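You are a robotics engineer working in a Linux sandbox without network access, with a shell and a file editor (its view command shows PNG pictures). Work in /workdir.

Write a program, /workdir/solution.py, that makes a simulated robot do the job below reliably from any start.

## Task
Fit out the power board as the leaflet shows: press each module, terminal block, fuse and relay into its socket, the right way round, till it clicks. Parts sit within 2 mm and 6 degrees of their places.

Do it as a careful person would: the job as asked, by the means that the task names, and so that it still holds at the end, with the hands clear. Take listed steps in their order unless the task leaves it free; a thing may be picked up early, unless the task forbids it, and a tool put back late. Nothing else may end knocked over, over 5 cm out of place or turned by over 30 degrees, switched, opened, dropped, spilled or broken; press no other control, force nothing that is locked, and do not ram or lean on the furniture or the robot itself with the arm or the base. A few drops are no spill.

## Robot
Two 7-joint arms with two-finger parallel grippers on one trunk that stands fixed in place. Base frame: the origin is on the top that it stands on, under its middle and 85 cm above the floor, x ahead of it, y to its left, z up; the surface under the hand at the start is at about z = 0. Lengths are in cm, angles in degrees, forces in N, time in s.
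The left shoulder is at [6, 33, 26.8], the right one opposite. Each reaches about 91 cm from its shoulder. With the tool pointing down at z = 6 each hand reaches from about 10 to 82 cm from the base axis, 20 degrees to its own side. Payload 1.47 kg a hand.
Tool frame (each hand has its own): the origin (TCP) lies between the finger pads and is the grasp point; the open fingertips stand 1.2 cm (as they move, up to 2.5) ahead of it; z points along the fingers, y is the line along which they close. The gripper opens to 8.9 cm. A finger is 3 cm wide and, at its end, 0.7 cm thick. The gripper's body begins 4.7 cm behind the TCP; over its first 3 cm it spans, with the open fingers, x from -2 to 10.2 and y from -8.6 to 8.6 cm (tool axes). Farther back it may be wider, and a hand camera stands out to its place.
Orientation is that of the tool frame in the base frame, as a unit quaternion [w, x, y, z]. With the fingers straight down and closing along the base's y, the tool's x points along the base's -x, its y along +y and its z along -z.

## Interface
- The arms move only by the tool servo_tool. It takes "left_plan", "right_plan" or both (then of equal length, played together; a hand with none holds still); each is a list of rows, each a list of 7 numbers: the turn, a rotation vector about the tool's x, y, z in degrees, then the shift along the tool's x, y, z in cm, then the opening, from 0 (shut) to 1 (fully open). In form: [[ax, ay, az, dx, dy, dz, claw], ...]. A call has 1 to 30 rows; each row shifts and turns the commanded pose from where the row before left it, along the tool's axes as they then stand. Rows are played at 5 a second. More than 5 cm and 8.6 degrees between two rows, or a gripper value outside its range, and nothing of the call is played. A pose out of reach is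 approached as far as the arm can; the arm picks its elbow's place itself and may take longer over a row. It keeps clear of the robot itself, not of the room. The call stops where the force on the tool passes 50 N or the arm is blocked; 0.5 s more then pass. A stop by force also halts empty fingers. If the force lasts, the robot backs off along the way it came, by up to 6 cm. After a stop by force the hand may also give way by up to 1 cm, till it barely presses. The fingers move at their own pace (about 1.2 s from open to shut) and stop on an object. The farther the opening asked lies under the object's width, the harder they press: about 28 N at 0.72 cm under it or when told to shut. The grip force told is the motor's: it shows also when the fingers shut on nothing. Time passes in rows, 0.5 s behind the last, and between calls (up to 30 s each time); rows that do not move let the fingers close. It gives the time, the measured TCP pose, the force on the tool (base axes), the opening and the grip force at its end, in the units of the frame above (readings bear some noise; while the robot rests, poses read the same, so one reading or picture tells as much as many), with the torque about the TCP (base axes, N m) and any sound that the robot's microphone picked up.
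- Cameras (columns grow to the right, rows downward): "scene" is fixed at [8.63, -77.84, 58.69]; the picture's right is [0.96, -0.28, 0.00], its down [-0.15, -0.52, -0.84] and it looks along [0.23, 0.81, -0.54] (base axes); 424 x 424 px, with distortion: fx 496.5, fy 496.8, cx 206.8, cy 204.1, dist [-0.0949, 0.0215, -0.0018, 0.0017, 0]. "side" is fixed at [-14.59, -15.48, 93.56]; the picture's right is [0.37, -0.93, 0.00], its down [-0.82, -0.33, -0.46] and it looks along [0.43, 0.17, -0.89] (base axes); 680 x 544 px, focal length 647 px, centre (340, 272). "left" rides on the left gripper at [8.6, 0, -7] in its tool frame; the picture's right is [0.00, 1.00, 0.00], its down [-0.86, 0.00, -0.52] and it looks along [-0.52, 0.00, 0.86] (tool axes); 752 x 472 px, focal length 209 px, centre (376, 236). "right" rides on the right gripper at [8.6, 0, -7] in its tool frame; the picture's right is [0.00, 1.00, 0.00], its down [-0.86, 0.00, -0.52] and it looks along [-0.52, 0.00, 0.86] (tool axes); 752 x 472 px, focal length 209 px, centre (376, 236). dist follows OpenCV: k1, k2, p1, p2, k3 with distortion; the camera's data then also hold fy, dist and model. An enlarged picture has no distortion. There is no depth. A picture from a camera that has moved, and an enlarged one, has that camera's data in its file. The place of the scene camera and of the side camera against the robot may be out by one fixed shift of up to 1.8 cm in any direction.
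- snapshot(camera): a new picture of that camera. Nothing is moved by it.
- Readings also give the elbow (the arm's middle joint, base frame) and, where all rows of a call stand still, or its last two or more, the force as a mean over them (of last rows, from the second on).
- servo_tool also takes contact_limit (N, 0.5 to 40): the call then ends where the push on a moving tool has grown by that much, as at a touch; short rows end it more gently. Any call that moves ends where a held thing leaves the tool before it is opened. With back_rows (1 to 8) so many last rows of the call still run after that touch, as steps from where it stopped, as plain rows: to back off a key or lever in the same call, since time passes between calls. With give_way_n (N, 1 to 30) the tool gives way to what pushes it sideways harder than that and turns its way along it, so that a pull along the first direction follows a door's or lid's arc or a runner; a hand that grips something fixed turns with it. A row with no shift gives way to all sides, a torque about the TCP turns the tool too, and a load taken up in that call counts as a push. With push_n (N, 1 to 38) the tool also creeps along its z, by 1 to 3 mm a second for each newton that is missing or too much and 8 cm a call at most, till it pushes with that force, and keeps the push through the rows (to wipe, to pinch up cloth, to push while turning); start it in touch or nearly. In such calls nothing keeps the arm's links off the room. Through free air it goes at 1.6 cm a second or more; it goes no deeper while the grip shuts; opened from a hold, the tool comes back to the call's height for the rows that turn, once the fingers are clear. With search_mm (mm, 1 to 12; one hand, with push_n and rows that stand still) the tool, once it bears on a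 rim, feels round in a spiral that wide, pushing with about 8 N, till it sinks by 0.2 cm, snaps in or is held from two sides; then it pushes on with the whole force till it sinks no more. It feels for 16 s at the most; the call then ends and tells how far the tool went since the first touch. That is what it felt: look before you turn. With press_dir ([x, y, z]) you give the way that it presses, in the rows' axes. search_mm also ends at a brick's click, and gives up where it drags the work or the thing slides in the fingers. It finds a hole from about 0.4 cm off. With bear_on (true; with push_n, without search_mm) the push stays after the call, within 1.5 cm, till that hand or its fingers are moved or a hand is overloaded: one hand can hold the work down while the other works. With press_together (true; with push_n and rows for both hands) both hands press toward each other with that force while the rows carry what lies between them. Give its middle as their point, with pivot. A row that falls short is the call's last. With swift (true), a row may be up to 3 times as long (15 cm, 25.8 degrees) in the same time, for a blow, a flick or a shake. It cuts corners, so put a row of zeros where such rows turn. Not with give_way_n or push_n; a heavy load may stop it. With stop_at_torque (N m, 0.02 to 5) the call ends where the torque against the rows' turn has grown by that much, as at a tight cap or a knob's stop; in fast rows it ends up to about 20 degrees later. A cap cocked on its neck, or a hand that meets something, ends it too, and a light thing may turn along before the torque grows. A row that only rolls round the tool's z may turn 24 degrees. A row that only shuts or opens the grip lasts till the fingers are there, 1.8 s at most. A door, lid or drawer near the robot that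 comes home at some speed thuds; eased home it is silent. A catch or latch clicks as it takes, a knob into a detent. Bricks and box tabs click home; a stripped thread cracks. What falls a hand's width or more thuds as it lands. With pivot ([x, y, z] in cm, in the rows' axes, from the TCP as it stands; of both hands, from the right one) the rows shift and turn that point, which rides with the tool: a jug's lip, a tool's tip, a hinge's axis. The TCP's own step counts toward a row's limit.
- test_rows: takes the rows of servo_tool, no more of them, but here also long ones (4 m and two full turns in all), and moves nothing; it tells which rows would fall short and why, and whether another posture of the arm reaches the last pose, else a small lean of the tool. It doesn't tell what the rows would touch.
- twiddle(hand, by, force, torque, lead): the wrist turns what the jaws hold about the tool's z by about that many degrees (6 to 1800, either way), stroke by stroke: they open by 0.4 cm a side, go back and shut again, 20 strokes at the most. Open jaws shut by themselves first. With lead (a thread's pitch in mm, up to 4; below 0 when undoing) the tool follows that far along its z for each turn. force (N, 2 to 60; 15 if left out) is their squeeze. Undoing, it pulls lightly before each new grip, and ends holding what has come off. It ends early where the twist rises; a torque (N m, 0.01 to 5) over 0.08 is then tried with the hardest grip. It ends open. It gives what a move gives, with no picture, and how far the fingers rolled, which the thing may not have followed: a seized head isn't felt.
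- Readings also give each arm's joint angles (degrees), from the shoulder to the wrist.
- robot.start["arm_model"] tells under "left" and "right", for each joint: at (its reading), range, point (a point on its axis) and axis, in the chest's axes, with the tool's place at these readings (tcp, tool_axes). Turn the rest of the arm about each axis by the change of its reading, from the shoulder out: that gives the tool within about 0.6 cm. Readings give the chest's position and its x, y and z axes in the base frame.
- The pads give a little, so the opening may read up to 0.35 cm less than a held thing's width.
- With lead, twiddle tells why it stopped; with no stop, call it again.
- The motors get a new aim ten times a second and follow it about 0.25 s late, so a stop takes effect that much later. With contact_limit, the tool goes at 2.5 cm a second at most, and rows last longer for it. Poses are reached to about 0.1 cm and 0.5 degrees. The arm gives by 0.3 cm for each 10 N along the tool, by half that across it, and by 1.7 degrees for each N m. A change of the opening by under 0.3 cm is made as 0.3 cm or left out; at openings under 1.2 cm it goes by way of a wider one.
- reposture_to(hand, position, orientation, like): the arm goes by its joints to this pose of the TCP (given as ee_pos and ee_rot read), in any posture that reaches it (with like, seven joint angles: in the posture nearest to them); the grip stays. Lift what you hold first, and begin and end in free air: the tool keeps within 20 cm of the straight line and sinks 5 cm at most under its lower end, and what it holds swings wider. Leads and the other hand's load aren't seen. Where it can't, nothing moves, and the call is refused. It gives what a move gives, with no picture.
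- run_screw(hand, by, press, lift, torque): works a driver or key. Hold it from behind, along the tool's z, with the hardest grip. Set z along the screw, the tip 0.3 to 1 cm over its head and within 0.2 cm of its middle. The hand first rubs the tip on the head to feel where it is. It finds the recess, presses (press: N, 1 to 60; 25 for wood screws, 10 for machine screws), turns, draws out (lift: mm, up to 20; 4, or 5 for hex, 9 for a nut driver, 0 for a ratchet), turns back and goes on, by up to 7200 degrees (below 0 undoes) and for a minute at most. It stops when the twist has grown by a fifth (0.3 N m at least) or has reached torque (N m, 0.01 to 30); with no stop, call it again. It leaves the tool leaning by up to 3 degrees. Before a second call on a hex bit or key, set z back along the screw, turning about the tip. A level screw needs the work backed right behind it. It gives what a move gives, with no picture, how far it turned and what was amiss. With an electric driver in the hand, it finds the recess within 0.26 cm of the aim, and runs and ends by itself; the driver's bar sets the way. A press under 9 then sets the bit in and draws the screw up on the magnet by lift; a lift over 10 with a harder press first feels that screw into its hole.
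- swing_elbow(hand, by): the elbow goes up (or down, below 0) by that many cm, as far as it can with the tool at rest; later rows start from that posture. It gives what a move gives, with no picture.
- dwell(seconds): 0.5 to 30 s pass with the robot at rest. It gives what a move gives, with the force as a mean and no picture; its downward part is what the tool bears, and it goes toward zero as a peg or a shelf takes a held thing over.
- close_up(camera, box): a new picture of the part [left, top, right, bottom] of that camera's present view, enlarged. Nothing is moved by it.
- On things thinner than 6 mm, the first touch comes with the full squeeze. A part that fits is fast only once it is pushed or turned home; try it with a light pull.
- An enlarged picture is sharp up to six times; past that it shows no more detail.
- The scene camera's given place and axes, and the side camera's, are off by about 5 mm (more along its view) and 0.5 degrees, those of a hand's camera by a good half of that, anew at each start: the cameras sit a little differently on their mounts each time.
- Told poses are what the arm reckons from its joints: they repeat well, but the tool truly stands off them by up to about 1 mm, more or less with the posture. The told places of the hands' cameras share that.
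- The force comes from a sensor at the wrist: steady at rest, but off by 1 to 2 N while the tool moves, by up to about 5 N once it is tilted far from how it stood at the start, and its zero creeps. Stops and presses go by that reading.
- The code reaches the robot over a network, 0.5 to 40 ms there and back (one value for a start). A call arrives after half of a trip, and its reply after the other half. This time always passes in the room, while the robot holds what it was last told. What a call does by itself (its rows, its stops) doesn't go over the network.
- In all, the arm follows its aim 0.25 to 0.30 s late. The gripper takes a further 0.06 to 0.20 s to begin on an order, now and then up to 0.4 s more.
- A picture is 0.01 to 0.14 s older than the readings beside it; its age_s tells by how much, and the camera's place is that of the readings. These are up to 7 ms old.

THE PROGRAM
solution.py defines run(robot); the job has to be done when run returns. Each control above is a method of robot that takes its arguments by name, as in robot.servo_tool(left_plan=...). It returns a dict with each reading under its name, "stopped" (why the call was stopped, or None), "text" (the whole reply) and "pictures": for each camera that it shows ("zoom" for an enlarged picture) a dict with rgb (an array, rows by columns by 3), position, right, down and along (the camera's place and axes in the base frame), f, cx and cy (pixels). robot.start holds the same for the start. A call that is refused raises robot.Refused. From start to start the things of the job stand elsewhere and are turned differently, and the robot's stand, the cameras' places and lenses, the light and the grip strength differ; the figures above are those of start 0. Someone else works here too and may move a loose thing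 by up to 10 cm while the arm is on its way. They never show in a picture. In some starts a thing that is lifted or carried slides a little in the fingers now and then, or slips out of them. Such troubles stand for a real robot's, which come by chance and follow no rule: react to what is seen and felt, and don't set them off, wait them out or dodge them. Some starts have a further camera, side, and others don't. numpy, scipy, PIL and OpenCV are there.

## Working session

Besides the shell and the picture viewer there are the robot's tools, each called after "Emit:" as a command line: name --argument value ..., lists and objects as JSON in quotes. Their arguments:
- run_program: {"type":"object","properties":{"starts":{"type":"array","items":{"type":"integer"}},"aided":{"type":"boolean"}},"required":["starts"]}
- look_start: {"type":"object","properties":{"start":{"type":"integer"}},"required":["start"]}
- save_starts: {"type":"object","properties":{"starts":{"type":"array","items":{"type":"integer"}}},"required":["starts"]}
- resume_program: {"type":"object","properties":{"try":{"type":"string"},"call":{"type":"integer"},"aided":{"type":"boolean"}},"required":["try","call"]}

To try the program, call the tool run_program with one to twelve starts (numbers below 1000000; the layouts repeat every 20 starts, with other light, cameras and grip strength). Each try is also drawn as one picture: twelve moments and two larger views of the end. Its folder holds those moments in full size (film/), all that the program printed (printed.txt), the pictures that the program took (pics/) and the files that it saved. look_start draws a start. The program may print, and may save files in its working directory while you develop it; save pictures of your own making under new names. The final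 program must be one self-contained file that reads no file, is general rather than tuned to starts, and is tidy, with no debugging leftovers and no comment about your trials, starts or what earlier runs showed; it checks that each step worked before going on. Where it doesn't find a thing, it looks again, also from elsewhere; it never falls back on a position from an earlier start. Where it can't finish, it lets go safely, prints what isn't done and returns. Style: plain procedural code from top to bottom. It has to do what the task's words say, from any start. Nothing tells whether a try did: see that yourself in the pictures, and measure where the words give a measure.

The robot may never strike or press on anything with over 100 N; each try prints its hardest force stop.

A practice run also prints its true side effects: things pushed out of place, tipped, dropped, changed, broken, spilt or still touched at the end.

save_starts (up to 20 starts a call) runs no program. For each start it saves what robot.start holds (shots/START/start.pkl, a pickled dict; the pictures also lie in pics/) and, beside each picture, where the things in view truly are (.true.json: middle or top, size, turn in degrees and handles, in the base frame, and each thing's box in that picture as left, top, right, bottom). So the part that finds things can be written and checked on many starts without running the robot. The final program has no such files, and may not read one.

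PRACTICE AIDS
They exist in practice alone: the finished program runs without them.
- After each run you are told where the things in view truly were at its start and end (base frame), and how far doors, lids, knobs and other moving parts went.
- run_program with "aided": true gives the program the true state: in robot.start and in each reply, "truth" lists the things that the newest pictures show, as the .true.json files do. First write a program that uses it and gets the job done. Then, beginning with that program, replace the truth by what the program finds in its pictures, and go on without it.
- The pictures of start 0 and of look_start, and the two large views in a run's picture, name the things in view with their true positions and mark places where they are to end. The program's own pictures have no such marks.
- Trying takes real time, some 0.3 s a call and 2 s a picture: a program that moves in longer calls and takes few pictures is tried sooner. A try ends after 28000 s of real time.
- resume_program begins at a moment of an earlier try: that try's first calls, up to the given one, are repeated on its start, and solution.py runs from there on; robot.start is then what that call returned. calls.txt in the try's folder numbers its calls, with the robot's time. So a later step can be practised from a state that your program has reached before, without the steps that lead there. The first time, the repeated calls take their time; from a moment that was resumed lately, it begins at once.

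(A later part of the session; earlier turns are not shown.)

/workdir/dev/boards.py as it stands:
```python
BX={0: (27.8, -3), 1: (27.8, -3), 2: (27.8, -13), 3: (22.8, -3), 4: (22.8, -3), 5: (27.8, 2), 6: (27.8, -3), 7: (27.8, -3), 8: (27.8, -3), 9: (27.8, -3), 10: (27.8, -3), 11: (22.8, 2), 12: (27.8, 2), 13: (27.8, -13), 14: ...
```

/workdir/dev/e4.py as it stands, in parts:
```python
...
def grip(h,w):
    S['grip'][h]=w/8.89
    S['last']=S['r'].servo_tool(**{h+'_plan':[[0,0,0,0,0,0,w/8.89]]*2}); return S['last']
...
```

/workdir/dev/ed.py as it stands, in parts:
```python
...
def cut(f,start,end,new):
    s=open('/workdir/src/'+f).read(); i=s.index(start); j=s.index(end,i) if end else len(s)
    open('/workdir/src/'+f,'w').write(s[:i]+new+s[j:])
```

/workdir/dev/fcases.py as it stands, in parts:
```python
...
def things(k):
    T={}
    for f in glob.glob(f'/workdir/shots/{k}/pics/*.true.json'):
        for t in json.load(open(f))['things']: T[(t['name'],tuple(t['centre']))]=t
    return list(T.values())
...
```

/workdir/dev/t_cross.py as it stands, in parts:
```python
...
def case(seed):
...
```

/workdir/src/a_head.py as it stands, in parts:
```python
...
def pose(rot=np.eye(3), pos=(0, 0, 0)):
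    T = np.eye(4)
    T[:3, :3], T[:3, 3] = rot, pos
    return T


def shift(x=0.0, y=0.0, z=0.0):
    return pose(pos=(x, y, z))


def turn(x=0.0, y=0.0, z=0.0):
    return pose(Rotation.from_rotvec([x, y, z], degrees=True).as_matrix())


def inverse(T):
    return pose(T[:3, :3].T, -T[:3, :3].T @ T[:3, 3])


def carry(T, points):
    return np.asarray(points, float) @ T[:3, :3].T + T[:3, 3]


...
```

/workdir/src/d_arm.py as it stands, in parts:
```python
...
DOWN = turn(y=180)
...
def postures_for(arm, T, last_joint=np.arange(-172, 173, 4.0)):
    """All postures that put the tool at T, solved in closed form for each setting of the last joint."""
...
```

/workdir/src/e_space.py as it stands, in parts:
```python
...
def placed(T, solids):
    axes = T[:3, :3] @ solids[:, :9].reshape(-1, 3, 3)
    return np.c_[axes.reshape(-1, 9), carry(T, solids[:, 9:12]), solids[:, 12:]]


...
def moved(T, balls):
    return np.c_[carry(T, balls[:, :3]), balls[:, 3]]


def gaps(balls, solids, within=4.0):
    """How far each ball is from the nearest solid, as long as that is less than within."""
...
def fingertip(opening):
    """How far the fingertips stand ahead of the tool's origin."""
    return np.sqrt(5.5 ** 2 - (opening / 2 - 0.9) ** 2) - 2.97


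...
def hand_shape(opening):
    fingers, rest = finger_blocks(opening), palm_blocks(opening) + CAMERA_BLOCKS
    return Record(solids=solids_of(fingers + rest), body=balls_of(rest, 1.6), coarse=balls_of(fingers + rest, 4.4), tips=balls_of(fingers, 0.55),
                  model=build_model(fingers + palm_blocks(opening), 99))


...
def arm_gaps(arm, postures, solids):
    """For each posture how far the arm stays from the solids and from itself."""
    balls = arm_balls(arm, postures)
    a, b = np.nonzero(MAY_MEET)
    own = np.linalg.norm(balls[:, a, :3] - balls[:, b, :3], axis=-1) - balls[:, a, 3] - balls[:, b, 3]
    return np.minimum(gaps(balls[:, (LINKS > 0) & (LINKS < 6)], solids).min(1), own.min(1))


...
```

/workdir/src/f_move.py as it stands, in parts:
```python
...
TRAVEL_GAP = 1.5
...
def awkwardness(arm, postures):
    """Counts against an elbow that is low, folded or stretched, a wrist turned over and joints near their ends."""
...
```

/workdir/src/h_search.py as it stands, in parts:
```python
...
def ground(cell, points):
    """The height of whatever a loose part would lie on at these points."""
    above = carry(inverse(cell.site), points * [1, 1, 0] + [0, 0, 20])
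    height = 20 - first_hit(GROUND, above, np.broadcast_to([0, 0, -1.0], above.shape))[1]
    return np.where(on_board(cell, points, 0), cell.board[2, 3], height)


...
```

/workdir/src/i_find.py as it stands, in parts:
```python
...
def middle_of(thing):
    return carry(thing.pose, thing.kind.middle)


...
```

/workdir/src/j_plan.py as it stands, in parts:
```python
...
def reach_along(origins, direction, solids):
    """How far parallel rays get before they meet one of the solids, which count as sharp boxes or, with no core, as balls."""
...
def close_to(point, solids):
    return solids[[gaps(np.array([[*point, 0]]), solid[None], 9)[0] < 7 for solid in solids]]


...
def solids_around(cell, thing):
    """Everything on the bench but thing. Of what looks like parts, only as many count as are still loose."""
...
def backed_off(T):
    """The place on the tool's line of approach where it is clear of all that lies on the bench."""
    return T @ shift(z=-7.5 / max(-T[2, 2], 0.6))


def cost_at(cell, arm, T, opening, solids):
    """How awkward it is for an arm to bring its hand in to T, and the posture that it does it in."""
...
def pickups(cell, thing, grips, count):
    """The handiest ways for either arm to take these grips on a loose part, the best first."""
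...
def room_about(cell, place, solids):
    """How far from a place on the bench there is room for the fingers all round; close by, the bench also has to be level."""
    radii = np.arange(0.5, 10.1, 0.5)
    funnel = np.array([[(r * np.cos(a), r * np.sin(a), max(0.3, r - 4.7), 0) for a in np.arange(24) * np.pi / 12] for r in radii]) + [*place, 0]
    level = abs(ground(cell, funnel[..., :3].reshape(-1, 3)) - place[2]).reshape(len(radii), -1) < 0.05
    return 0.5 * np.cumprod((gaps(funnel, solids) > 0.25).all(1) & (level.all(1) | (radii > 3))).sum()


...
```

```bash
cd /workdir; cat dev/t_cross.py dev/t_tuck.py dev/lib.py; cat runs/027_start*/dev.txt | head -120
```

```text
from t_stress import *
P={'plug-in relay':7,'red blade fuse':4,'blue blade fuse':5,'yellow blade fuse':6,'small terminal block':3,'large terminal block':2,'driver module':1,'controller module':0}
OFF={n:[np.array(t['centre'][:2])-BX[k] for k in range(20) for t in things(k) if t['name']==n] for n in P}
def case(seed):
    rng=np.random.default_rng(seed)
    name=list(P)[rng.choice(8,p=[.15,.15,.15,.3,.15,.04,.04,.02])]
    while True:
        b=np.array([rng.choice([22.8,27.8]),rng.choice([-13,-8,-3,2])]); cell=set_up(Record(start=START)); B=shift(*b,2.08); place_board(cell,B,B)
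        i=P[name]; part=cell.parts[i]
        for p in cell.parts[:i]: p.fitted=True
        xy=b+OFF[name][rng.integers(len(OFF[name]))]+rng.normal(0,1.0,2)
        if 'fuse' in name: T=flat(cell,part.kind,xy,rng.uniform(0,360))
        else: T=rest(cell,part.kind,xy,rng)
        c=carry(T,part.kind.corners)
        if on_board(cell,np.r_[xy,0],0.3): continue
        pts=np.concatenate([c]+[(a+b_)[None]/2 for a in c for b_ in c])
        if gaps(np.c_[pts,np.zeros(len(pts))],np.concatenate([cell.bench,cell.stand])).min()>-0.02 and ground(cell,xy[None].repeat(1,0)@np.eye(2,3))[0]<1: break
    th=Record(kind=part.kind,pose=T,score=12); cell.loose=[th]
    return cell,part,th,b,name,xy,T
def one(seed):
    cell,part,th,b,name,xy,T=case(seed)
    p=plan_direct(cell,part,th); how='D'
    if not p: p=plan_handover(cell,part,th,0.2); how='H'
    if not p: p=plan_pinch(cell,th); how='P'
    return (how if p else '-',seed,b,name,np.round(middle_of(th),1),np.round(middle_of(th)[:2]-b,1),round(np.degrees(np.arccos(np.clip(T[2,2],-1,1)))),round(min(np.linalg.norm(xy-[6,s]) for s in(33,-33)),1),p and round(p.grip.firmness,2))
if __name__=='__main__':
    from collections import Counter
    R=Pool(2).map(one,range(int(sys.argv[1])),1)
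    print(sorted(Counter((r[3],r[0]) for r in R).items()))
    for r in R:
        if r[0]=='-': print(*r)
from lib import *
import pickle,time
V=load2('026_start101'); cell=set_up(Record(start=pickle.load(open('/workdir/shots/0/start.pkl','rb')))); B=V[-1].board; place_board(cell,B,B)
for p in cell.parts[:4]: p.fitted=True
K=FUSES['red']
sets=[v.number for v in V if v.caller.startswith('inspect') and v.tag=='red blade fuse' and np.linalg.norm(v.target[:2]-[29.7,6.6])<1.5]
print(sets)
for v in V: v.blockers=v.blockers+[(COVER,B),(BOARD,B)]+fitted_covers(cell,B)
groups={}
for n in sets: groups.setdefault(tuple(V[n].target),[]).append(n)
for t,g in groups.items():
    for k in range(2,len(g)+1):
        r=pose_in(cell,K,[V[n] for n in g[:k]],np.array(t),0.9)
        print(np.round(t,1),g[:k],middle_of(r),'z axis',r.pose[:3,2].round(2),'score %.1f merit %.2f lead %.1f'%(r.score,r.merit,r.lead))
import sys,glob
for _f in sorted(glob.glob('/workdir/src/[a-y]_*.py')): exec(compile(open(_f).read(),_f,'exec'))
np.set_printoptions(precision=3,suppress=True,linewidth=200)
def mkview(l,C=None,M=None):
    if C is None: C,M=l['position'],np.array([l['right'],l['down'],l['along']])
    M=Rotation.from_matrix(M).as_matrix()
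    return Record(image=cv2.GaussianBlur(l['rgb'].astype(np.float32),(0,0),0.8),eye=pose(M.T,C),f=l['f'],centre=np.array([l['cx'],l['cy']])-0.5,blockers=[])
def draw(view,items,gamma=0.7,r=1,up=1):
    im=np.ascontiguousarray((255*(np.clip(view.image,0,255)/255)**gamma).astype(np.uint8)[...,::-1])
    if up!=1: im=cv2.resize(im,None,fx=up,fy=up,interpolation=cv2.INTER_CUBIC)
    for model,T in items:
        for p in outline(model,T,view).pixel: cv2.circle(im,tuple((((p+.5)*up-.5)*16).round().astype(int)),16*r,(255,0,255) ,-1,cv2.LINE_AA,4)
    return im
def crop(im,view,X,r,size=None,up=1):
    p,d=project(view,np.array([X],float));r=int(r*view.f/d[0]*up)
    M=np.float32([[1,0,r-p[0,0]*up],[0,1,r-p[0,1]*up]]);o=cv2.warpAffine(im,M,(2*r,2*r))
    return cv2.resize(o,(size,size),interpolation=cv2.INTER_AREA) if size else o
def load2(run):
    import pickle
    L=pickle.load(open(f'/workdir/runs/{run}/log.pkl','rb')); V=[]
    for k,l in enumerate(L):
        bgr=cv2.imdecode(l['png'],1)
        V.append(Record(**{**l,'bgr':bgr,'number':k},image=cv2.GaussianBlur(bgr[...,::-1].astype(np.float32),(0,0),0.8)/l['white'].astype(np.float32),blockers=[(hand_shape(round(l['opening'],1)).model,l['tool'])],shadowless=False))
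    return V
def show(v,g=.65): return np.ascontiguousarray((255*(v.bgr/255.)**g).astype(np.uint8))
def wires(im,v,solids,col=(0,255,0)):
    for r in solids:
        T=pose(r[:9].reshape(3,3),r[9:12]); h=r[12:15]+r[15]
        c=np.array(list(itertools.product(*zip(-h,h))),float)
        for i in range(8):
            for j in (1,2,4):
                if not i&j:
                    p,d=project(v,carry(T,np.linspace(c[i],c[i|j],30)))
                    for k in range(29):
                        if min(d[k],d[k+1])>2 and abs(p[k:k+2]).max()<5000: cv2.line(im,tuple(p[k].round().astype(int)),tuple(p[k+1].round().astype(int)),col,1,cv2.LINE_AA)
def load3(run):
    """old logs, recalibrated with the joint-zero model"""
    import pickle,os
    V=load2(run)
    if not hasattr(V[0],'bias'): return V
    cell=set_up(Record(start=pickle.load(open('/workdir/shots/0/start.pkl','rb')))); cell.board=V[-1].board
    for v in V: v.tool=shift(*v.bias)@v.tool
    f=f'/tmp/cal_{run}.pkl'
    if not os.path.exists(f):
        g=globals(); keep=g['board_sightings']
        g['board_sightings']=lambda cell,arm:[(v,fit_pose(BOARD,cell.board,[v],(1,1,1,2,2,2),(.8,.6,.5,.4,.3,.2,.12,.06,.03))[0]) for v in [v for v in V if v.tag=='calib' and v.hand==arm.name][1:]]
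        calibrate(cell); g['board_sightings']=keep
        pickle.dump((cell.board,{a.name:(a.mount,a.zero) for a in cell.arms}),open(f,'wb'))
    B,S=pickle.load(open(f,'rb'))
    for v in V:
        arm=cell.arms[v.hand=='left']; v.tool=true_tool(arm,v.tool,v.joints,S[v.hand][1]); v.eye=v.tool@S[v.hand][0]; v.board=B; v.blockers=[(v.blockers[0][0],v.tool)]
    return V
#1 t3.5 swing<travel<park l  [27.5  57.96 30.39] q [  8 -41 -41 129 -26  86  -2]  
#2 t5.8 swing<travel<visit r  [28.02 -6.07 28.06] q [  83  -29  -27  132  -13   74 -117]  
#5 t9.2 swing<travel<visit r  [ 32.27 -13.15  20.41] q [  76  -32  -35  145  -20   64 -125]  
#9 t11.8 swing<travel<visit r  [ 37.88 -13.14  17.9 ] q [  70   -2  -43  125    8   74 -156]  
   route right 2 0.0s
#12 t15.1 swing<travel<visit r  [ 34.16 -13.37  17.  ] q [ 46 -33   0 164 -48  37 -88]  
#13 t16.9 swing<travel<visit r  [37.83 -5.17 25.03] q [ 22 -29   7 155 -99  -5 -47]  
#14 t18.7 swing<travel<visit r  [ 28.74 -18.55  20.21] q [  -4  -25   15  145 -152  -48   -5]  
#17 t22.0 swing<travel<visit r  [ 27.63 -26.12  15.71] q [  34  -11  -51  148 -154  -51   56]  
   route right 2 0.0s
#20 t25.5 swing<travel<visit r  [ 29.48 -17.35  22.48] q [ -13  -62   30  161 -134  -38   72]  
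#21 t27.4 swing<travel<visit r  [42.87 -7.01 38.59] q [ 33 -37   3 149 -76  19  24]  
#22 t29.5 swing<travel<visit r  [ 27.59 -10.96  17.98] q [ 79 -12 -22 136 -18  78 -24]  
#25 t32.5 swing<travel<visit r  [ 30.62 -13.19  17.8 ] q [ 84 -10 -53 132   7  78  31]  
#28 t36.3 swing<travel<visit r  [19.98 -6.05 17.77] q [ 35 -15  38 138  -9  74  72]  
#31 t39.2 swing<travel<park r  [ 37.65 -28.84  29.3 ] q [ 22 -29  -2 134 -17  80  35]  
#32 t40.7 swing<travel<park r  [ 27.49 -57.98  30.41] q [  8 -41 -41 129 -26  86  -1]  
   route left 2 0.0s
#33 t42.2 swing<travel<visit l  [30.61 31.17 29.69] q [ 23 -52  -6 147 -15  82 -16]  
#34 t44.9 swing<travel<visit l  [ 32.2  -13.21  17.37] q [  44   15   18  108   -5   58 -116]  
#38 t47.4 swing<travel<visit l  [ 36.85 -13.25  15.1 ] q [  44   30    9   88   11   74 -132]  
#41 t50.0 swing<travel<visit l  [ 24.61 -16.34  25.37] q [  31   -1   30  121   36   47 -144]  
#42 t51.5 swing<travel<visit l  [26.44 -4.47 18.74] q [  14  -31   56  155   57   19 -153]  
#45 t54.9 swing<travel<visit l  [27.61 -1.72 13.13] q [ 52 -12   5 155  56  20 -83]  
#48 t58.4 swing<travel<visit l  [ 27.66 -15.35  17.98] q [ 63  35  10  76 -13  94 -16]  
#51 t61.4 swing<travel<visit l  [ 32.04 -13.24  20.5 ] q [ 67  28 -21  85  30  90  41]  
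#54 t64.7 swing<travel<visit l  [ 25.16 -22.13  15.05] q [ 68  58  11  41 -11 108 108]  
BOARD [ 27.76 -12.97   2.1 ] [0.   0.   0.02]
#57 t70.0 swing<travel<visit l  [ 31.19 -10.49  27.09] q [ 66  19  -2  84  -6  93 -12]  
#58 t73.1 swing<travel<visit l  [30.39  7.11 27.53] q [  68  -20  -21  127   -1   77 -132]  
   pose_in controller module [17] [17.8   0.4   1.96] tilt 89 score 3.4 merit 0.18 lead 0.2
   pose_in red blade fuse [17] [23.2   4.96  2.98] tilt 19 score 2.3 merit 0.22 lead 0.1
   pose_in blue blade fuse [17] [17.43  0.13  0.14] tilt 76 score 5.9 merit 0.30 lead 0.2
   pose_in yellow blade fuse [17] [18.68 13.28 -0.44] tilt 54 score 6.3 merit 0.38 lead 0.1
   pose_in plug-in relay [17] [23.14 10.45  3.37] tilt 39 score 2.1 merit 0.12 lead 0.7
   pose_in plug-in relay [17] [25.33  5.74  2.53] tilt 11 score 2.2 merit 0.11 lead 2.1
   pose_in plug-in relay [17] [20.63 10.52  3.43] tilt 15 score 4.2 merit 0.19 lead 0.8
   pose_in red blade fuse [18] [23.02  4.77  2.17] tilt 5 score 3.1 merit 0.41 lead 0.8
   pose_in plug-in relay [18] [27.08 18.63  1.64] tilt 1 score 13.5 merit 0.53 lead 0.1
   pose_in plug-in relay [18] [23.05  9.98  3.23] tilt 21 score 5.0 merit 0.19 lead 0.9
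   pose_in plug-in relay [18] [23.04 10.58  3.18] tilt 22 score 3.6 merit 0.17 lead 1.9
   pose_in plug-in relay [18] [30.72  2.65  2.79] tilt 4 score 9.6 merit 0.34 lead 0.4
   pose_in plug-in relay [18] [29.41 10.68  2.35] tilt 22 score 2.5 merit 0.11 lead 0.1
   route left 2 0.0s
#62 t81.9 swing<travel<park l  [30.31 29.73 32.71] q [ 37 -42 -23 132  -7  95 -77]  
#63 t84.1 swing<travel<park l  [27.53 57.98 30.37] q [  8 -41 -41 129 -26  86  -2]  
#64 t86.4 swing<travel<visit r  [ 32.   -44.95  28.75] q [ 27 -45 -36 135 -23  89 -78]  
#65 t88.6 swing<travel<visit r  [ 30.4  -33.09  27.2 ] q [  48  -51  -34  141  -22   92 -152]  
   pose_in large terminal block [19] [ 22.95 -27.69   1.65] tilt 2 score 7.5 merit 0.39 lead 0.3
   pose_in small terminal block [19] [ 22.98 -27.71   2.47] tilt 120 score 5.4 merit 0.36 lead 0.2
   pose_in small terminal block [19] [ 17.2  -26.97   0.55] tilt 2 score 4.1 merit 0.33 lead 0.1
   pose_in plug-in relay [19] [ 13.71 -31.09   1.52] tilt 82 score 5.4 merit 0.04 lead 1.3
   pose_in plug-in relay [19] [ 11.59 -34.24   1.65] tilt 24 score 3.4 merit 0.07 lead 0.7
   pose_in controller module [20] [ 31.11 -27.77   2.16] tilt 17 score 16.2 merit 0.40 lead 1.1
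   pose_in controller module [20] [ 31.23 -27.67   1.54] tilt 16 score 16.9 merit 0.43 lead 0.8
   pose_in driver module [20] [ 33.22 -33.35   2.33] tilt 28 score 6.3 merit 0.32 lead 0.1
   pose_in large terminal block [20] [ 22.95 -27.68   1.49] tilt 2 score 8.1 merit 0.45 lead 0.1
   pose_in small terminal block [20] [ 22.98 -27.59   1.68] tilt 103 score 5.1 merit 0.32 lead 0.1
   pose_in blue blade fuse [20] [ 30.21 -27.74   1.4 ] tilt 90 score 3.7 merit 0.19 lead 0.6
   pose_in blue blade fuse [20] [ 31.65 -27.86   1.23] tilt 76 score 3.7 merit 0.21 lead 0.2
   pose_in yellow blade fuse [20] [ 30.98 -27.01   1.59] tilt 131 score 2.2 merit 0.31 lead 0.0
#69 t97.6 swing<travel<visit r  [32.12 -5.69  7.98] q [ 66  -3 -24 149  22  33 -97]  
#72 t101.0 swing<travel<visit r  [20.24  9.86  9.76] q [  68    8    3  131   -1   41 -108]  
   pose_in controller module [21, 22] [18.06  0.32  1.49] tilt 72 score -5.3 merit -0.11 lead 0.5
   pose_in blue blade fuse [21, 22] [17.45  0.24  0.27] tilt 87 score 11.0 merit 0.36 lead 3.4
#75 t106.2 set_fingers<run<<module> r  [20.11  9.88  9.72] F [-0.3  0.1  0. ] w 0.0 g 22.5  
#76 t108.8 swing<travel<visit r  [17.37  0.24  9.97] q [ 65 -10   6 151   2  39 -20]  
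#77 t111.9 run<<module><_run_code r {'contact_limit': 4} [17.32  0.2   3.55] F [-0.1  0.  -0.1] w 0.0 g 23.0  
#79 t115.4 run<<module><_run_code r {'contact_limit': 2} [17.35  0.24  2.93] F [-0.2 -0.2  0.5] w 0.0 g 22.0 stopped in row 10 (right hand): the force on the tool changed by as much as was asked; the commanded pose now lies on the row's line, as far along as the tool got 
#80 t116.2 press<run<<module> r  [17.36  0.26  2.92] F [-0.5 -0.6  2.6] w 0.0 g 21.9  
#81 t117.0 press<run<<module> r  [17.36  0.27  2.92] F [-0.4 -0.5  2.7] w 0.0 g 21.7  
#82 t117.8 press<run<<module> r  [17.35  0.25  2.92] F [0.5 0.  4.3] w 0.0 g 22.5  
#85 t121.0 run<<module><_run_code r  [14.43  0.28  2.94] F [1.2 0.1 4.7] w 0.0 g 22.0  
#87 t123.2 run<<module><_run_code r  [14.42  0.28  9.98] F [-0.1  0.1  0. ] w 0.0 g 22.7  
#89 t124.0 set_fingers<run<<module> r  [14.42  0.28  9.97] F [-0.4  0.2 -0.1] w 0.0 g 22.9  
#90 t126.4 swing<travel<visit r  [16.21  1.89 15.56] q [ 21 -20  54 141  12  56  66]  
#91 t128.8 swing<travel<visit r  [14.61  0.09 10.33] q [-25 -32  99 130  24  73 146]  
#92 t131.9 run<<module><_run_code r {'contact_limit': 4} [14.69  0.07  3.94] F [-0.6  0.5 -0.2] w 0.0 g 22.9  
#94 t135.9 run<<module><_run_code r {'contact_limit': 2} [14.64  0.09  3.26] F [-0.6  0.2  0.3] w 0.0 g 23.1 stopped in row 12 (right hand): the force on the tool changed by as much as was asked; the commanded pose now lies on the row's line, as far along as the tool got 
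#95 t136.7 press<run<<module> r  [14.64  0.09  3.24] F [-1.  -0.4  2.9] w 0.0 g 22.1  
#96 t137.5 press<run<<module> r  [14.64  0.1   3.24] F [-1.1 -0.5  2.9] w 0.0 g 21.7  
#97 t138.2 press<run<<module> r  [14.65  0.09  3.23] F [-1.8  0.   5.7] w 0.0 g 21.8  
#100 t141.6 run<<module><_run_code r  [14.69 -2.81  3.27] F [-0.6  2.6  6.1] w 0.0 g 21.8  
#102 t143.6 run<<module><_run_code r  [14.68 -2.9  10.19] F [-0.5  0.3 -0.2] w 0.0 g 22.9  
#104 t144.4 set_fingers<run<<module> r  [14.7  -2.86 10.21] F [-0.7  0.5 -0.3] w 0.0 g 22.7  
   route right 2 0.0s
#105 t145.5 swing<travel<visit r  [18.75 -0.97 11.51] q [ -9 -31  76 142  34  60 143]  
#106 t146.7 swing<travel<visit r  [14.69 -2.39  9.92] q [  8 -40  68 154  48  54 128]  
#107 t149.8 run<<module><_run_code r {'contact_limit': 4} [14.64 -2.38  3.59] F [-0.2  0.   0.2] w 0.0 g 22.4  
#109 t153.4 run<<module><_run_code r {'contact_limit': 2} [14.64 -2.38  2.95] F [-0.3 -0.1 -0.1] w 0.0 g 22.4 stopped in row 10 (right hand): the force on the tool changed by as much as was asked; the commanded pose now lies on the row's line, as far along as the tool got 
#110 t154.2 press<run<<module> r  [14.66 -2.37  2.93] F [-0.7 -0.7  2.9] w 0.0 g 21.8  
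#111 t155.0 press<run<<module> r  [14.74 -2.26  2.92] F [-1.  -2.3  9.8] w 0.0 g 21.5  
#114 t158.2 run<<module><_run_code r  [14.76  0.68  2.91] F [ 0.2 -2.5  9.4] w 0.0 g 21.7  
#116 t160.2 run<<module><_run_code r  [14.78  0.66  9.92] F [-0.2  0.4  0. ] w 0.0 g 22.6  
#118 t161.8 swing<travel<visit r  [13.14 12.37 10.06] q [-24 -26 104 132  39  43 143]  
#121 t165.8 swing<travel<visit r  [19.71  7.69 10.  ] q [-33 -27 100 132  40  54  40]  
   pose_in yellow blade fuse [23, 24] [18.77 13.13  0.29] tilt 87 score 12.1 merit 0.39 lead 4.7
#124 t168.5 set_fingers<run<<module> r  [19.67  7.69  9.99] F [-0.5  0.   0. ] w 0.0 g 23.1  
#125 t170.8 swing<travel<visit r  [18.68 13.14  9.94] q [-42 -29 113 123  35  51 -40]  
#126 t174.0 run<<module><_run_code r {'contact_limit': 4} [18.61 13.17  3.55] F [-0.3 -0.1  0.1] w 0.0 g 22.8  
#128 t176.7 run<<module><_run_code r {'contact_limit': 2} [18.6  13.13  3.33] F [0.  0.  0.4] w 0.0 g 21.8 stopped in row 6 (right hand): the force on the tool changed by as much as was asked; the commanded pose now lies on the row's line, as far along as the tool got 
#129 t177.5 press<run<<module> r  [18.6  13.13  3.32] F [-0.3 -0.7  2.6] w 0.0 g 23.0  
#130 t178.2 press<run<<module> r  [18.6  13.13  3.31] F [-0.6 -0.8  2.7] w 0.0 g 22.5  
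#131 t179.0 press<run<<module> r  [18.6  13.14  3.31] F [-1.  -1.9  5.4] w 0.0 g 22.9  
#134 t182.7 run<<module><_run_code r  [16.66 16.13  3.1 ] F [-0.3 -0.1 -0.4] w 0.0 g 22.6  
#136 t184.7 run<<module><_run_code r  [16.64 16.08 10.07] F [-0.3  0.1 -0.1] w 0.0 g 23.3  
#138 t185.5 set_fingers<run<<module> r  [16.68 16.11 10.07] F [-0.4  0.  -0.2] w 0.0 g 23.0  
#139 t187.0 swing<travel<visit r  [18.63 13.36 10.4 ] q [-27 -22 103 139  72  26 -72]  
#140 t190.1 run<<module><_run_code r {'contact_limit': 4} [18.66 13.4   4.  ] F [ 0.  -0.5  0.2] w 0.0 g 22.8  
#142 t194.2 run<<module><_run_code r {'contact_limit': 2} [18.66 13.37  3.24] F [-0.1 -0.4  0.8] w 0.0 g 21.3 stopped in row 13 (right hand): the force on the tool changed by as much as was asked; the commanded pose now lies on the row's line, as far along as the tool got 
#143 t195.0 press<run<<module> r  [18.66 13.37  3.23] F [-0.5 -1.2  3. ] w 0.0 g 22.5  
#144 t195.8 press<run<<module> r  [18.66 13.37  3.23] F [-0.5 -1.1  2.9] w 0.0 g 22.4  
#145 t196.6 press<run<<module> r  [18.66 13.37  3.22] F [-1.1 -2.   5.4] w 0.0 g 22.6  
#148 t199.8 run<<module><_run_code r  [18.44 11.13  3.53] F [-1.5 10.4  7.3] w 0.0 g 21.6  
#150 t201.8 run<<module><_run_code r  [18.44 11.09 10.5 ] F [ 0.  -0.4  0.1] w 0.0 g 22.9  
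#152 t202.6 set_fingers<run<<module> r  [18.42 11.14 10.54] F [ 0.  -0.5  0.2] w 0.0 g 22.7  
#153 t204.1 swing<travel<visit r  [18.71 13.01  9.93] q [-38 -33 108 123  41  53 -44]  
#154 t207.2 run<<module><_run_code r {'contact_limit': 4} [18.65 12.99  3.59] F [-0.3  0.  -0.1] w 0.0 g 22.4  
#156 t211.0 run<<module><_run_code r {'contact_limit': 2} [18.67 12.98  2.97] F [-0.4 -0.1  0.5] w 0.0 g 21.8 stopped in row 11 (right hand): the force on the tool changed by as much as was asked; the commanded pose now lies on the row's line, as far along as the tool got 
#157 t211.8 press<run<<module> r  [18.67 13.    2.96] F [-0.5 -0.5  2.7] w 0.0 g 22.1  
```

```bash
cd /workdir; cat dev/t_stress.py | head -40; cat dev/ed.py; cat dev/names.py | head -40; cat dev/t_pose.py
```

```text
from fcases import *
def rest(cell,kind,xy,rng,face=None):
    n=kind.rests_on[rng.integers(len(kind.rests_on)) if face is None else face]
    R=pose(Rotation.align_vectors([[0,0,-1]],[n])[0].as_matrix()); R=turn(z=rng.uniform(0,360))@R
    T=shift(*np.r_[xy,0]-carry(R,kind.middle))@R; c=carry(T,kind.corners)
    return shift(z=ground(cell,np.array([[*xy,0.]]))[0]-c[:,2].min()+0.0)@T
def one(a):
    seed,mode=a; rng=np.random.default_rng(seed)
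    while True:
        k=rng.integers(20); cell=set_up(Record(start=START)); B=shift(*BX[k],2.08); place_board(cell,B,B)
        i=rng.integers(9); part=cell.parts[i]
        for p in cell.parts[:i]: p.fitted=True
        if mode=='sh':
            r,az=rng.uniform(9,13),np.radians(rng.uniform(-20,90)); s=rng.choice([-1,1]); xy=np.array([6+r*np.cos(az),s*(33-r*np.sin(az))])
        else: xy=np.array([rng.uniform(5,BX[k][0]+9),BX[k][1]+rng.uniform(-38,34)])
        T=rest(cell,part.kind,xy,rng); c=carry(T,part.kind.corners)
        if on_board(cell,np.r_[xy,0],0.3): continue
        balls=np.c_[carry(T,balls_of([block(tuple(part.kind.corners[:,0].take([part.kind.corners[:,0].argmin(),part.kind.corners[:,0].argmax()])),tuple(part.kind.corners[:,1].take([part.kind.corners[:,1].argmin(),part.kind.corners[:,1].argmax()])),(0,part.kind.top),None)],0.4)[:,:3]),]
        balls=np.c_[np.r_[balls[balls[:,2]>c[:,2].min()+0.1],c],]; balls=np.c_[balls,np.zeros(len(balls))]
        if gaps(balls,np.concatenate([cell.bench,cell.stand])).min()>-0.02: break
    th=Record(kind=part.kind,pose=T,score=12); cell.loose=[th]
    p=plan_direct(cell,part,th); how='D'
    if not p: p=plan_handover(cell,part,th,0.2); how='H'
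    if not p: p=plan_pinch(cell,th); how='P'
    return (how if p else '-',seed,k,part.kind.name,np.round(middle_of(th),1),np.round(middle_of(th)[:2]-BX[k],1),round(np.degrees(np.arccos(np.clip(T[2,2],-1,1)))),round(min(np.linalg.norm(xy-[6,s]) for s in(33,-33)),1),p and round(p.grip.firmness,2))
if __name__=='__main__':
    from collections import Counter
    R=Pool(2).map(one,[(s,sys.argv[1]) for s in range(int(sys.argv[2]))],1)
    print(Counter(r[0] for r in R))
    for r in R:
        if r[0]=='-': print(*r)
def sub(f,a,b,n=1):
    s=open('/workdir/src/'+f).read(); assert s.count(a)>=1,(f,a)
    if n: assert s.count(a)==n,(f,a,s.count(a))
    open('/workdir/src/'+f,'w').write(s.replace(a,b))
def cut(f,start,end,new):
    s=open('/workdir/src/'+f).read(); i=s.index(start); j=s.index(end,i) if end else len(s)
    open('/workdir/src/'+f,'w').write(s[:i]+new+s[j:])
# undefined or unused global names in solution.py
import ast,builtins,symtable
src=open('/workdir/solution.py').read(); top=symtable.symtable(src,'s','exec')
defined={s.get_name() for s in top.get_symbols() if s.is_assigned() or s.is_imported() or s.is_namespace()}
used=set()
def walk(t):
    for s in t.get_symbols():
        if s.is_referenced() and (t is top or s.is_global()): used.add(s.get_name())
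        if t is not top and t.get_type()=='function' and s.is_local() and not s.is_referenced() and not s.get_name().startswith(('_','.')) and not any(s.get_name() in [x.get_name() for x in c.get_symbols()] for c in t.get_children()): print('unused local',t.get_name(),s.get_name())
    for c in t.get_children(): walk(c)
walk(top)
print('undefined:',used-defined-set(dir(builtins)),'unused:',defined-used-{'run'})
from lib import *
from mont import mont
import sys,time,pickle
from multiprocessing import Pool
KN={k.name:k for k in KINDS}
def cases(run):
    V=load3(run); G={}
    for v in V:
        if '[' in v.tag: G.setdefault(v.tag,[]).append(v)
    B=V[-1].board
    for tag,vs in G.items():
        name=tag[:tag.index('[')]; X=vs[0].target
        T=[t for v in vs for t in (v.truth or []) if t['name']==name and np.linalg.norm(np.array(t['centre'])-X)<11]
        T=sorted(T,key=lambda t:np.linalg.norm(np.array(t['centre'])-X))
        for v in vs: v.blockers.append((COVER,B))
        yield KN[name],vs,X,(T[0] if T else None),B
def job(a):
    run,names,nv,rad=a; out=[]
    for kind,vs,X,t,B in cases(run):
        if not any(kind.name.startswith(n) for n in names): continue
        cell=Record(board=B,random=np.random.default_rng(0)); t0=time.time()
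        r=pose_in(cell,kind,vs[:nv],X+[*cell.random.uniform(-.6*rad,.6*rad,2),0],rad)
        P=r.pose; c=carry(P,kind.middle); tilt=np.degrees(np.arccos(P[2,2]))
        sup=[fit_pose(kind.model,P,[v],(.05,.05,.05,1e-3,1e-3,1e-3),(.05,.03,.015))[1] for v in vs]
        bad=np.linalg.norm(c-X)>.25 or (t and abs(tilt-t.get('tilt',0))>10)
        out.append((f"{run[-2:]} {kind.name[:9]:9} d {np.linalg.norm(c-X):.2f} tilt {tilt:3.0f}/{t and t.get('tilt')} merit {r.merit:.2f} lead {r.lead:4.1f} sup {np.round(sup,2)} {time.time()-t0:.1f}s"+(' BAD' if bad else ''),[crop(draw(v,[(kind.model,P)]),v,X,kind.radius*1.3,130) for v in vs],bad,r.lead,r.merit))
    return out
if __name__=='__main__':
    nv=int(sys.argv[1]); rad=float(sys.argv[2]); names=sys.argv[3].split(',') if len(sys.argv)>3 else ['']
    import glob,os
    runs=[os.path.basename(p) for p in sorted(glob.glob('/workdir/runs/'+(sys.argv[4] if len(sys.argv)>4 else '009*')))]
    R=sum(Pool(2).map(job,[(r,names,nv,rad) for r in runs]),[])
    R.sort(key=lambda r:(not r[2],r[3]))
    for r in R[:16]: print(r[0])
    print(len(R),'cases',sum(bool(r[2]) for r in R),'bad; merit',np.percentile([r[4] for r in R],[0,10,50,100]))
    mont([i for r in R[:16] for i in (r[1]+[r[1][0]*0])[:3]],12)
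```

```bash
cd /workdir; cat >> src/j_plan.py <<'EOF'


def ways_out(cell, thing):
    """Straight ways along the bench that bring a part farther into the open without its running into anything, the best first."""
    solids, middle = np.concatenate([solids_around(cell, thing), cell.stand]), middle_of(thing)
    corners = carry(thing.pose, thing.kind.corners)
    points = np.c_[(corners[:, None] + corners).reshape(-1, 3) / 2 + [0, 0, 0.1], np.zeros(len(corners) ** 2)]
    least, floor = np.minimum(gaps(points, solids), 0.15) - 0.08, ground(cell, corners).min()

    def openness(way):
        place = np.array([*(middle + way)[:2], ground(cell, (middle + way)[None])[0]])
        above = np.array([[*place + [0, 0, height], 0] for height in (8, 14)])
        headroom = gaps(above, np.concatenate([solids, cell.berth]), 8).sum()
        return 2 * np.sqrt(room_about(cell, place, solids)) + 0.5 * headroom - 0.15 * np.linalg.norm(way)

    ways = []
    for bearing in np.radians(np.arange(0, 360, 15)):
        for way in np.outer(np.arange(0.5, 6.1, 0.5), [np.cos(bearing), np.sin(bearing), 0]):
            if (gaps(points + [*way, 0], solids) < least).any():
                break
            if round(np.linalg.norm(way), 1) in (2, 4, 6) and abs(ground(cell, corners + way) - floor).max() < 0.05:
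                ways.append((openness(way), way))
    return [way for value, way in sorted(ways, key=lambda option: -option[0]) if value > openness(np.zeros(3)) + 0.5]


def plan_drag(cell, thing):
    """A way to slide a part into the open with the shut fingertips pressed on its top."""
    kind, solids, tips = thing.kind, solids_around(cell, thing), hand_shape(0.0).tips
    own, body = placed(thing.pose, kind.solids), carry(thing.pose, kind.body)
    near, tips = close_to(body, np.concatenate([solids, cell.stand])), tips[tips[:, 2] > fingertip(0) - 2.5]
    spots = np.array([body + [x, y, 3] for x, y in itertools.product(np.arange(-3, 4) * 0.2, repeat=2)])
    spots[:, 2] -= reach_along(spots, np.array([0, 0, -1.0]), own)
    touches = []
    for spot, yaw, lean in itertools.product(spots[spots[:, 2] > body[2]], range(0, 360, 15), (0, 20, -20, 35, -35, 50, -50)):
        T = shift(*spot) @ turn(z=yaw) @ DOWN @ turn(y=lean) @ shift(1.5 * np.sign(lean), 0, -fingertip(0))
        touches.append((0.52 - 0.2 * np.linalg.norm((spot - body)[:2]) - 0.3 * (spots[:, 2].max() - spot[2]), T))
    touches = [(firmness, T) for firmness, T in touches if gaps(moved(T, tips), near).min() > 0.12 and gaps(moved(T, tips), own).min() > -0.15]
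    for way in ways_out(cell, thing)[:6]:
        grips = [Record(pose=inverse(thing.pose) @ T, width=0, opening=0, firmness=firmness - 0.1 * (1 + T[2, 2])) for firmness, T in touches
                 if gaps(moved(T, tips) + np.outer(np.linspace(0.1, 1, 6), [*way, 0])[:, None], solids).min() > 0.12]
        for option in pickups(cell, thing, sorted(grips, key=lambda grip: -grip.firmness), 8):
            if cost_at(cell, option.arm, shift(*way) @ thing.pose @ option.grip.pose, 0, solids)[0] < np.inf:
                option.way = way
                return option
    return None
EOF
cat > dev/t_drag.py <<'EOF'
from t_cross import *
import time
def rep(cell,th):
    t=time.time(); W=ways_out(cell,th); t1=time.time(); p=plan_drag(cell,th); t2=time.time()
    return f"ways {len(W)} {W[0][:2].round(1) if W else ''} {t1-t:.1f}s | "+(f"{p.arm.name} way {p.way[:2].round(1)} f {p.grip.firmness:.2f} z {(th.pose@p.grip.pose)[:3,2].round(2)} cost {p.cost:.1f}" if p else 'NONE')+f" {t2-t1:.1f}s"
def one(seed):
    cell,part,th,b,name,xy,T=case(seed)
    return f"{seed} {name} {middle_of(th).round(1)} "+rep(cell,th)
if __name__=='__main__':
    for r in Pool(2).map(one,[int(a) for a in sys.argv[1:]],1): print(r)
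EOF
export OMP_NUM_THREADS=1 OPENBLAS_NUM_THREADS=1; cd dev; time python3 t_drag.py 99 100 175 178 192 257 1 2 3 4
```

```text
99 yellow blade fuse [14.  28.3  0.2] ways 16 [5.8 1.6] 0.1s | NONE 28.5s
100 small terminal block [ 12.4 -27.1   0.6] ways 13 [-1.6  5.8] 0.1s | NONE 30.6s
175 yellow blade fuse [13.4 27.4  0.2] ways 30 [6. 0.] 0.2s | NONE 35.4s
178 small terminal block [ 12.2 -26.7   0.8] ways 14 [-1.6  5.8] 0.1s | NONE 34.5s
192 yellow blade fuse [15.4 30.8  0.2] ways 24 [ 5.2 -3. ] 0.2s | right way [ 5.2 -3. ] f 0.42 z [-0.38  0.66 -0.64] cost -7.3 6.9s
257 yellow blade fuse [16.4 28.5  0.2] ways 18 [5.2 3. ] 0.1s | right way [5.2 3. ] f 0.49 z [-0.3   0.17 -0.94] cost -12.7 4.5s
1 yellow blade fuse [ 6.7 19.6  0.2] ways 21 [-1.  -1.7] 0.3s | right way [-1.  -1.7] f 0.49 z [-0.09  0.33 -0.94] cost -13.1 4.8s
2 red blade fuse [25.9 18.1  1.1] ways 23 [4. 0.] 0.2s | right way [4. 0.] f 0.49 z [ 0. -0. -1.] cost -14.1 5.8s
3 plug-in relay [27.1  0.   2.7] ways 17 [-2.   3.5] 0.2s | right way [-2.   3.5] f 0.52 z [ 0.  0. -1.] cost -14.6 7.0s
4 driver module [ 30.8 -34.9   0.8] ways 0  0.2s | NONE 2.4s
real	1m22.928s
user	2m40.563s
sys	0m0.926s
```

```bash
cd /workdir; python3 - <<'EOF'
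exec(open('/workdir/dev/ed.py').read())
cut('j_plan.py','def plan_drag(cell, thing):',None,'''def touches_on(thing, way, solids):
    """Poses for the shut fingertips on a part's top that stay clear of the solids along a way, as grips; the best first."""
    own, body, tips = placed(thing.pose, thing.kind.solids), carry(thing.pose, thing.kind.body), hand_shape(0.0).tips
    tips, steps = tips[tips[:, 2] > fingertip(0) - 2.5], np.outer(np.linspace(0, 1, 7), [*way, 0])[:, None]
    spots = np.array([body + [x, y, 3] for x, y in itertools.product(np.arange(-3, 4) * 0.2, repeat=2)])
    spots[:, 2] -= reach_along(spots, np.array([0, 0, -1.0]), own)
    spots = spots[spots[:, 2] > body[2]]
    firmness = 0.52 - 0.2 * np.linalg.norm((spots - body)[:, :2], axis=1) - 0.3 * (spots[:, 2].max() - spots[:, 2])
    grips = []
    for yaw, lean in itertools.product(range(0, 360, 15), (0, 20, -20, 35, -35, 50, -50)):
        for k in np.argsort(-firmness):
            T = shift(*spots[k]) @ turn(z=yaw) @ DOWN @ turn(y=lean) @ shift(1.5 * np.sign(lean), 0, -fingertip(0))
            if gaps(moved(T, tips), own).min() > -0.15 and all(gaps(moved(T, tips) + step, solids, 0.5).min() > 0.12 for step in steps):
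                grips.append(Record(pose=inverse(thing.pose) @ T, width=0, opening=0, firmness=firmness[k] - 0.1 * (1 + T[2, 2])))
                break
    return sorted(grips, key=lambda grip: -grip.firmness)


def plan_drag(cell, thing):
    """A way to slide a part into the open with the shut fingertips pressed on its top."""
    solids = solids_around(cell, thing)
    for way in ways_out(cell, thing)[:8]:
        for option in pickups(cell, thing, touches_on(thing, way, np.concatenate([solids, cell.stand])), 16):
            if cost_at(cell, option.arm, shift(*way) @ thing.pose @ option.grip.pose, 0, solids)[0] < np.inf:
                option.way = way
                return option
    return None
''')
EOF
export OMP_NUM_THREADS=1 OPENBLAS_NUM_THREADS=1; cd dev; time python3 t_drag.py 99 100 175 178 192 257 1 2 3 4
```

```text
99 yellow blade fuse [14.  28.3  0.2] ways 16 [5.8 1.6] 0.1s | NONE 6.3s
100 small terminal block [ 12.4 -27.1   0.6] ways 13 [-1.6  5.8] 0.1s | NONE 4.4s
175 yellow blade fuse [13.4 27.4  0.2] ways 30 [6. 0.] 0.2s | NONE 4.6s
178 small terminal block [ 12.2 -26.7   0.8] ways 14 [-1.6  5.8] 0.1s | NONE 5.1s
192 yellow blade fuse [15.4 30.8  0.2] ways 24 [ 5.2 -3. ] 0.2s | NONE 5.3s
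257 yellow blade fuse [16.4 28.5  0.2] ways 18 [5.2 3. ] 0.1s | right way [5.2 3. ] f 0.49 z [-0.3   0.17 -0.94] cost -12.7 0.7s
1 yellow blade fuse [ 6.7 19.6  0.2] ways 21 [-1.  -1.7] 0.3s | right way [-1.  -1.7] f 0.49 z [-0.09  0.33 -0.94] cost -13.1 0.8s
2 red blade fuse [25.9 18.1  1.1] ways 23 [4. 0.] 0.2s | right way [4. 0.] f 0.49 z [-0.  0. -1.] cost -14.1 0.4s
3 plug-in relay [27.1  0.   2.7] ways 17 [-2.   3.5] 0.2s | right way [-2.   3.5] f 0.52 z [ 0.  0. -1.] cost -14.6 0.5s
4 driver module [ 30.8 -34.9   0.8] ways 0  0.2s | NONE 0.2s
real	0m15.812s
user	0m29.942s
sys	0m0.444s
```

```bash
cd /workdir/dev; cat > t_drag2.py <<'EOF'
from t_cross import *
from collections import Counter
def why(cell,arm,T,opening,solids):
    shape, limits = hand_shape(round(opening, 1)), np.concatenate([solids, cell.stand, arm.other.at_rest])
    P=postures_for(arm,T)
    if not len(P): return 'noik'
    P=P[awkwardness(arm,P)<9]
    if not len(P): return 'awk'
    if not len(postures_for(arm, backed_off(T))): return 'back'
    room = min(gaps(moved(T @ shift(z=-back), shape.body), limits).min() for back in (0, 4, 8))
    b1,b2=gaps(moved(T, shape.tips), cell.berth).min(), gaps(moved(T, shape.body), cell.berth).min() - 0.4
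    if room<0.4: return 'room'
    if b1<-.15: return 'berth tips'
    if b2<-.15: return 'berth body'
    if gaps(moved(T, shape.tips), cell.stand).min() < 0.3: return 'stand'
    if arm_gaps(arm,P,limits).max()<TRAVEL_GAP: return 'arm'
    return 'ok'
for seed in map(int,sys.argv[1:]):
    cell,part,th,b,name,xy,T=case(seed); solids=solids_around(cell,th); print(seed,name,b,middle_of(th))
    for way in ways_out(cell,th)[:8:3]:
        G=touches_on(th,way,np.concatenate([solids,cell.stand]))
        for arm in cell.arms:
            print('  ',way[:2].round(1),len(G),arm.name,dict(Counter(why(cell,arm,th.pose@g.pose,0,solids) for g in G)),dict(Counter(why(cell,arm,shift(*way)@th.pose@g.pose,0,solids) for g in G if why(cell,arm,th.pose@g.pose,0,solids)=='ok')))
EOF
export OMP_NUM_THREADS=1 OPENBLAS_NUM_THREADS=1; python3 t_drag2.py 99 100 175 192; cd ..; python3 - <<'EOF'
import sys; sys.path.insert(0,'/workdir/dev')
from fcases import *
import numpy as np
D=[]
for k in range(20):
    for t in things(k):
        if any(w in t['name'] for w in('fuse','relay','terminal','module')) and 'foam' not in t['name']:
            c=np.array(t['centre']); D.append((round(min(np.linalg.norm(c[:2]-[6,s]) for s in(33,-33)),1),k,t['name'],c.round(1).tolist()))
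print(*sorted(D)[:12],sep='\n')
EOF
```

```text
99 yellow blade fuse [22.8  2. ] [13.993 28.263  0.215]
   [5.8 1.6] 168 right {'room': 102, 'berth tips': 16, 'back': 14, 'noik': 36} {}
   [5.8 1.6] 168 left {'awk': 117, 'noik': 20, 'berth tips': 14, 'room': 17} {}
   [4.2 4.2] 168 right {'room': 102, 'berth tips': 16, 'back': 14, 'noik': 36} {}
   [4.2 4.2] 168 left {'awk': 117, 'noik': 20, 'berth tips': 14, 'room': 17} {}
   [4. 0.] 152 right {'room': 92, 'berth tips': 16, 'back': 8, 'noik': 36} {}
   [4. 0.] 152 left {'awk': 105, 'noik': 16, 'berth tips': 14, 'room': 17} {}
100 small terminal block [22.8 -3. ] [ 12.444 -27.061   0.568]
   [-1.6  5.8] 168 right {'awk': 117, 'noik': 24, 'room': 9, 'berth tips': 18} {}
   [-1.6  5.8] 168 left {'room': 112, 'back': 10, 'noik': 30, 'berth tips': 16} {}
   [-4.2  4.2] 168 right {'awk': 117, 'noik': 24, 'room': 9, 'berth tips': 18} {}
   [-4.2  4.2] 168 left {'room': 112, 'back': 10, 'noik': 30, 'berth tips': 16} {}
   [0. 4.] 168 right {'awk': 117, 'noik': 24, 'room': 9, 'berth tips': 18} {}
   [0. 4.] 168 left {'room': 112, 'back': 10, 'noik': 30, 'berth tips': 16} {}
175 yellow blade fuse [22.8 -3. ] [13.398 27.422  0.215]
   [6. 0.] 168 right {'room': 111, 'back': 8, 'berth tips': 17, 'noik': 30, 'awk': 2} {}
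   [6. 0.] 168 left {'awk': 112, 'noik': 24, 'berth tips': 13, 'room': 19} {}
   [4. 0.] 168 right {'room': 111, 'back': 8, 'berth tips': 17, 'noik': 30, 'awk': 2} {}
   [4. 0.] 168 left {'awk': 112, 'noik': 24, 'berth tips': 13, 'room': 19} {}
   [ 3.5 -2. ] 168 right {'room': 111, 'back': 8, 'berth tips': 17, 'noik': 30, 'awk': 2} {}
   [ 3.5 -2. ] 168 left {'awk': 112, 'noik': 24, 'berth tips': 13, 'room': 19} {}
192 yellow blade fuse [22.8 -3. ] [15.364 30.797  0.215]
   [ 5.2 -3. ] 166 right {'room': 95, 'back': 16, 'noik': 44, 'berth tips': 9, 'berth body': 2} {}
   [ 5.2 -3. ] 166 left {'awk': 111, 'noik': 20, 'room': 27, 'berth tips': 6, 'berth body': 2} {}
   [ 3.  -5.2] 166 right {'room': 95, 'back': 16, 'noik': 44, 'berth tips': 9, 'berth body': 2} {}
   [ 3.  -5.2] 166 left {'awk': 111, 'noik': 20, 'room': 27, 'berth tips': 6, 'berth body': 2} {}
   [ 3.5 -2. ] 166 right {'room': 95, 'back': 16, 'noik': 44, 'berth tips': 9, 'berth body': 2} {}
   [ 3.5 -2. ] 166 left {'awk': 111, 'noik': 20, 'room': 27, 'berth tips': 6, 'berth body': 2} {}
(np.float64(9.6), 17, 'large terminal block', [13.6, -27.2, 1.0])
(np.float64(9.7), 13, 'small terminal block', [15.7, -33.0, 0.8])
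(np.float64(10.2), 16, 'yellow blade fuse', [11.1, 24.2, 0.2])
(np.float64(11.3), 9, 'small terminal block', [13.7, -24.7, 1.0])
(np.float64(12.2), 4, 'yellow blade fuse', [14.2, 23.9, 0.2])
(np.float64(12.2), 11, 'yellow blade fuse', [17.5, 28.9, 0.2])
(np.float64(12.2), 18, 'large terminal block', [14.6, -24.3, 1.9])
(np.float64(12.7), 2, 'small terminal block', [17.3, -27.1, 1.0])
(np.float64(12.9), 1, 'small terminal block', [16.9, -26.1, 0.6])
(np.float64(13.2), 10, 'small terminal block', [19.2, -33.6, 1.0])
(np.float64(13.8), 16, 'small terminal block', [19.6, -35.3, 1.0])
(np.float64(13.9), 3, 'small terminal block', [9.8, -19.6, 1.0])
```

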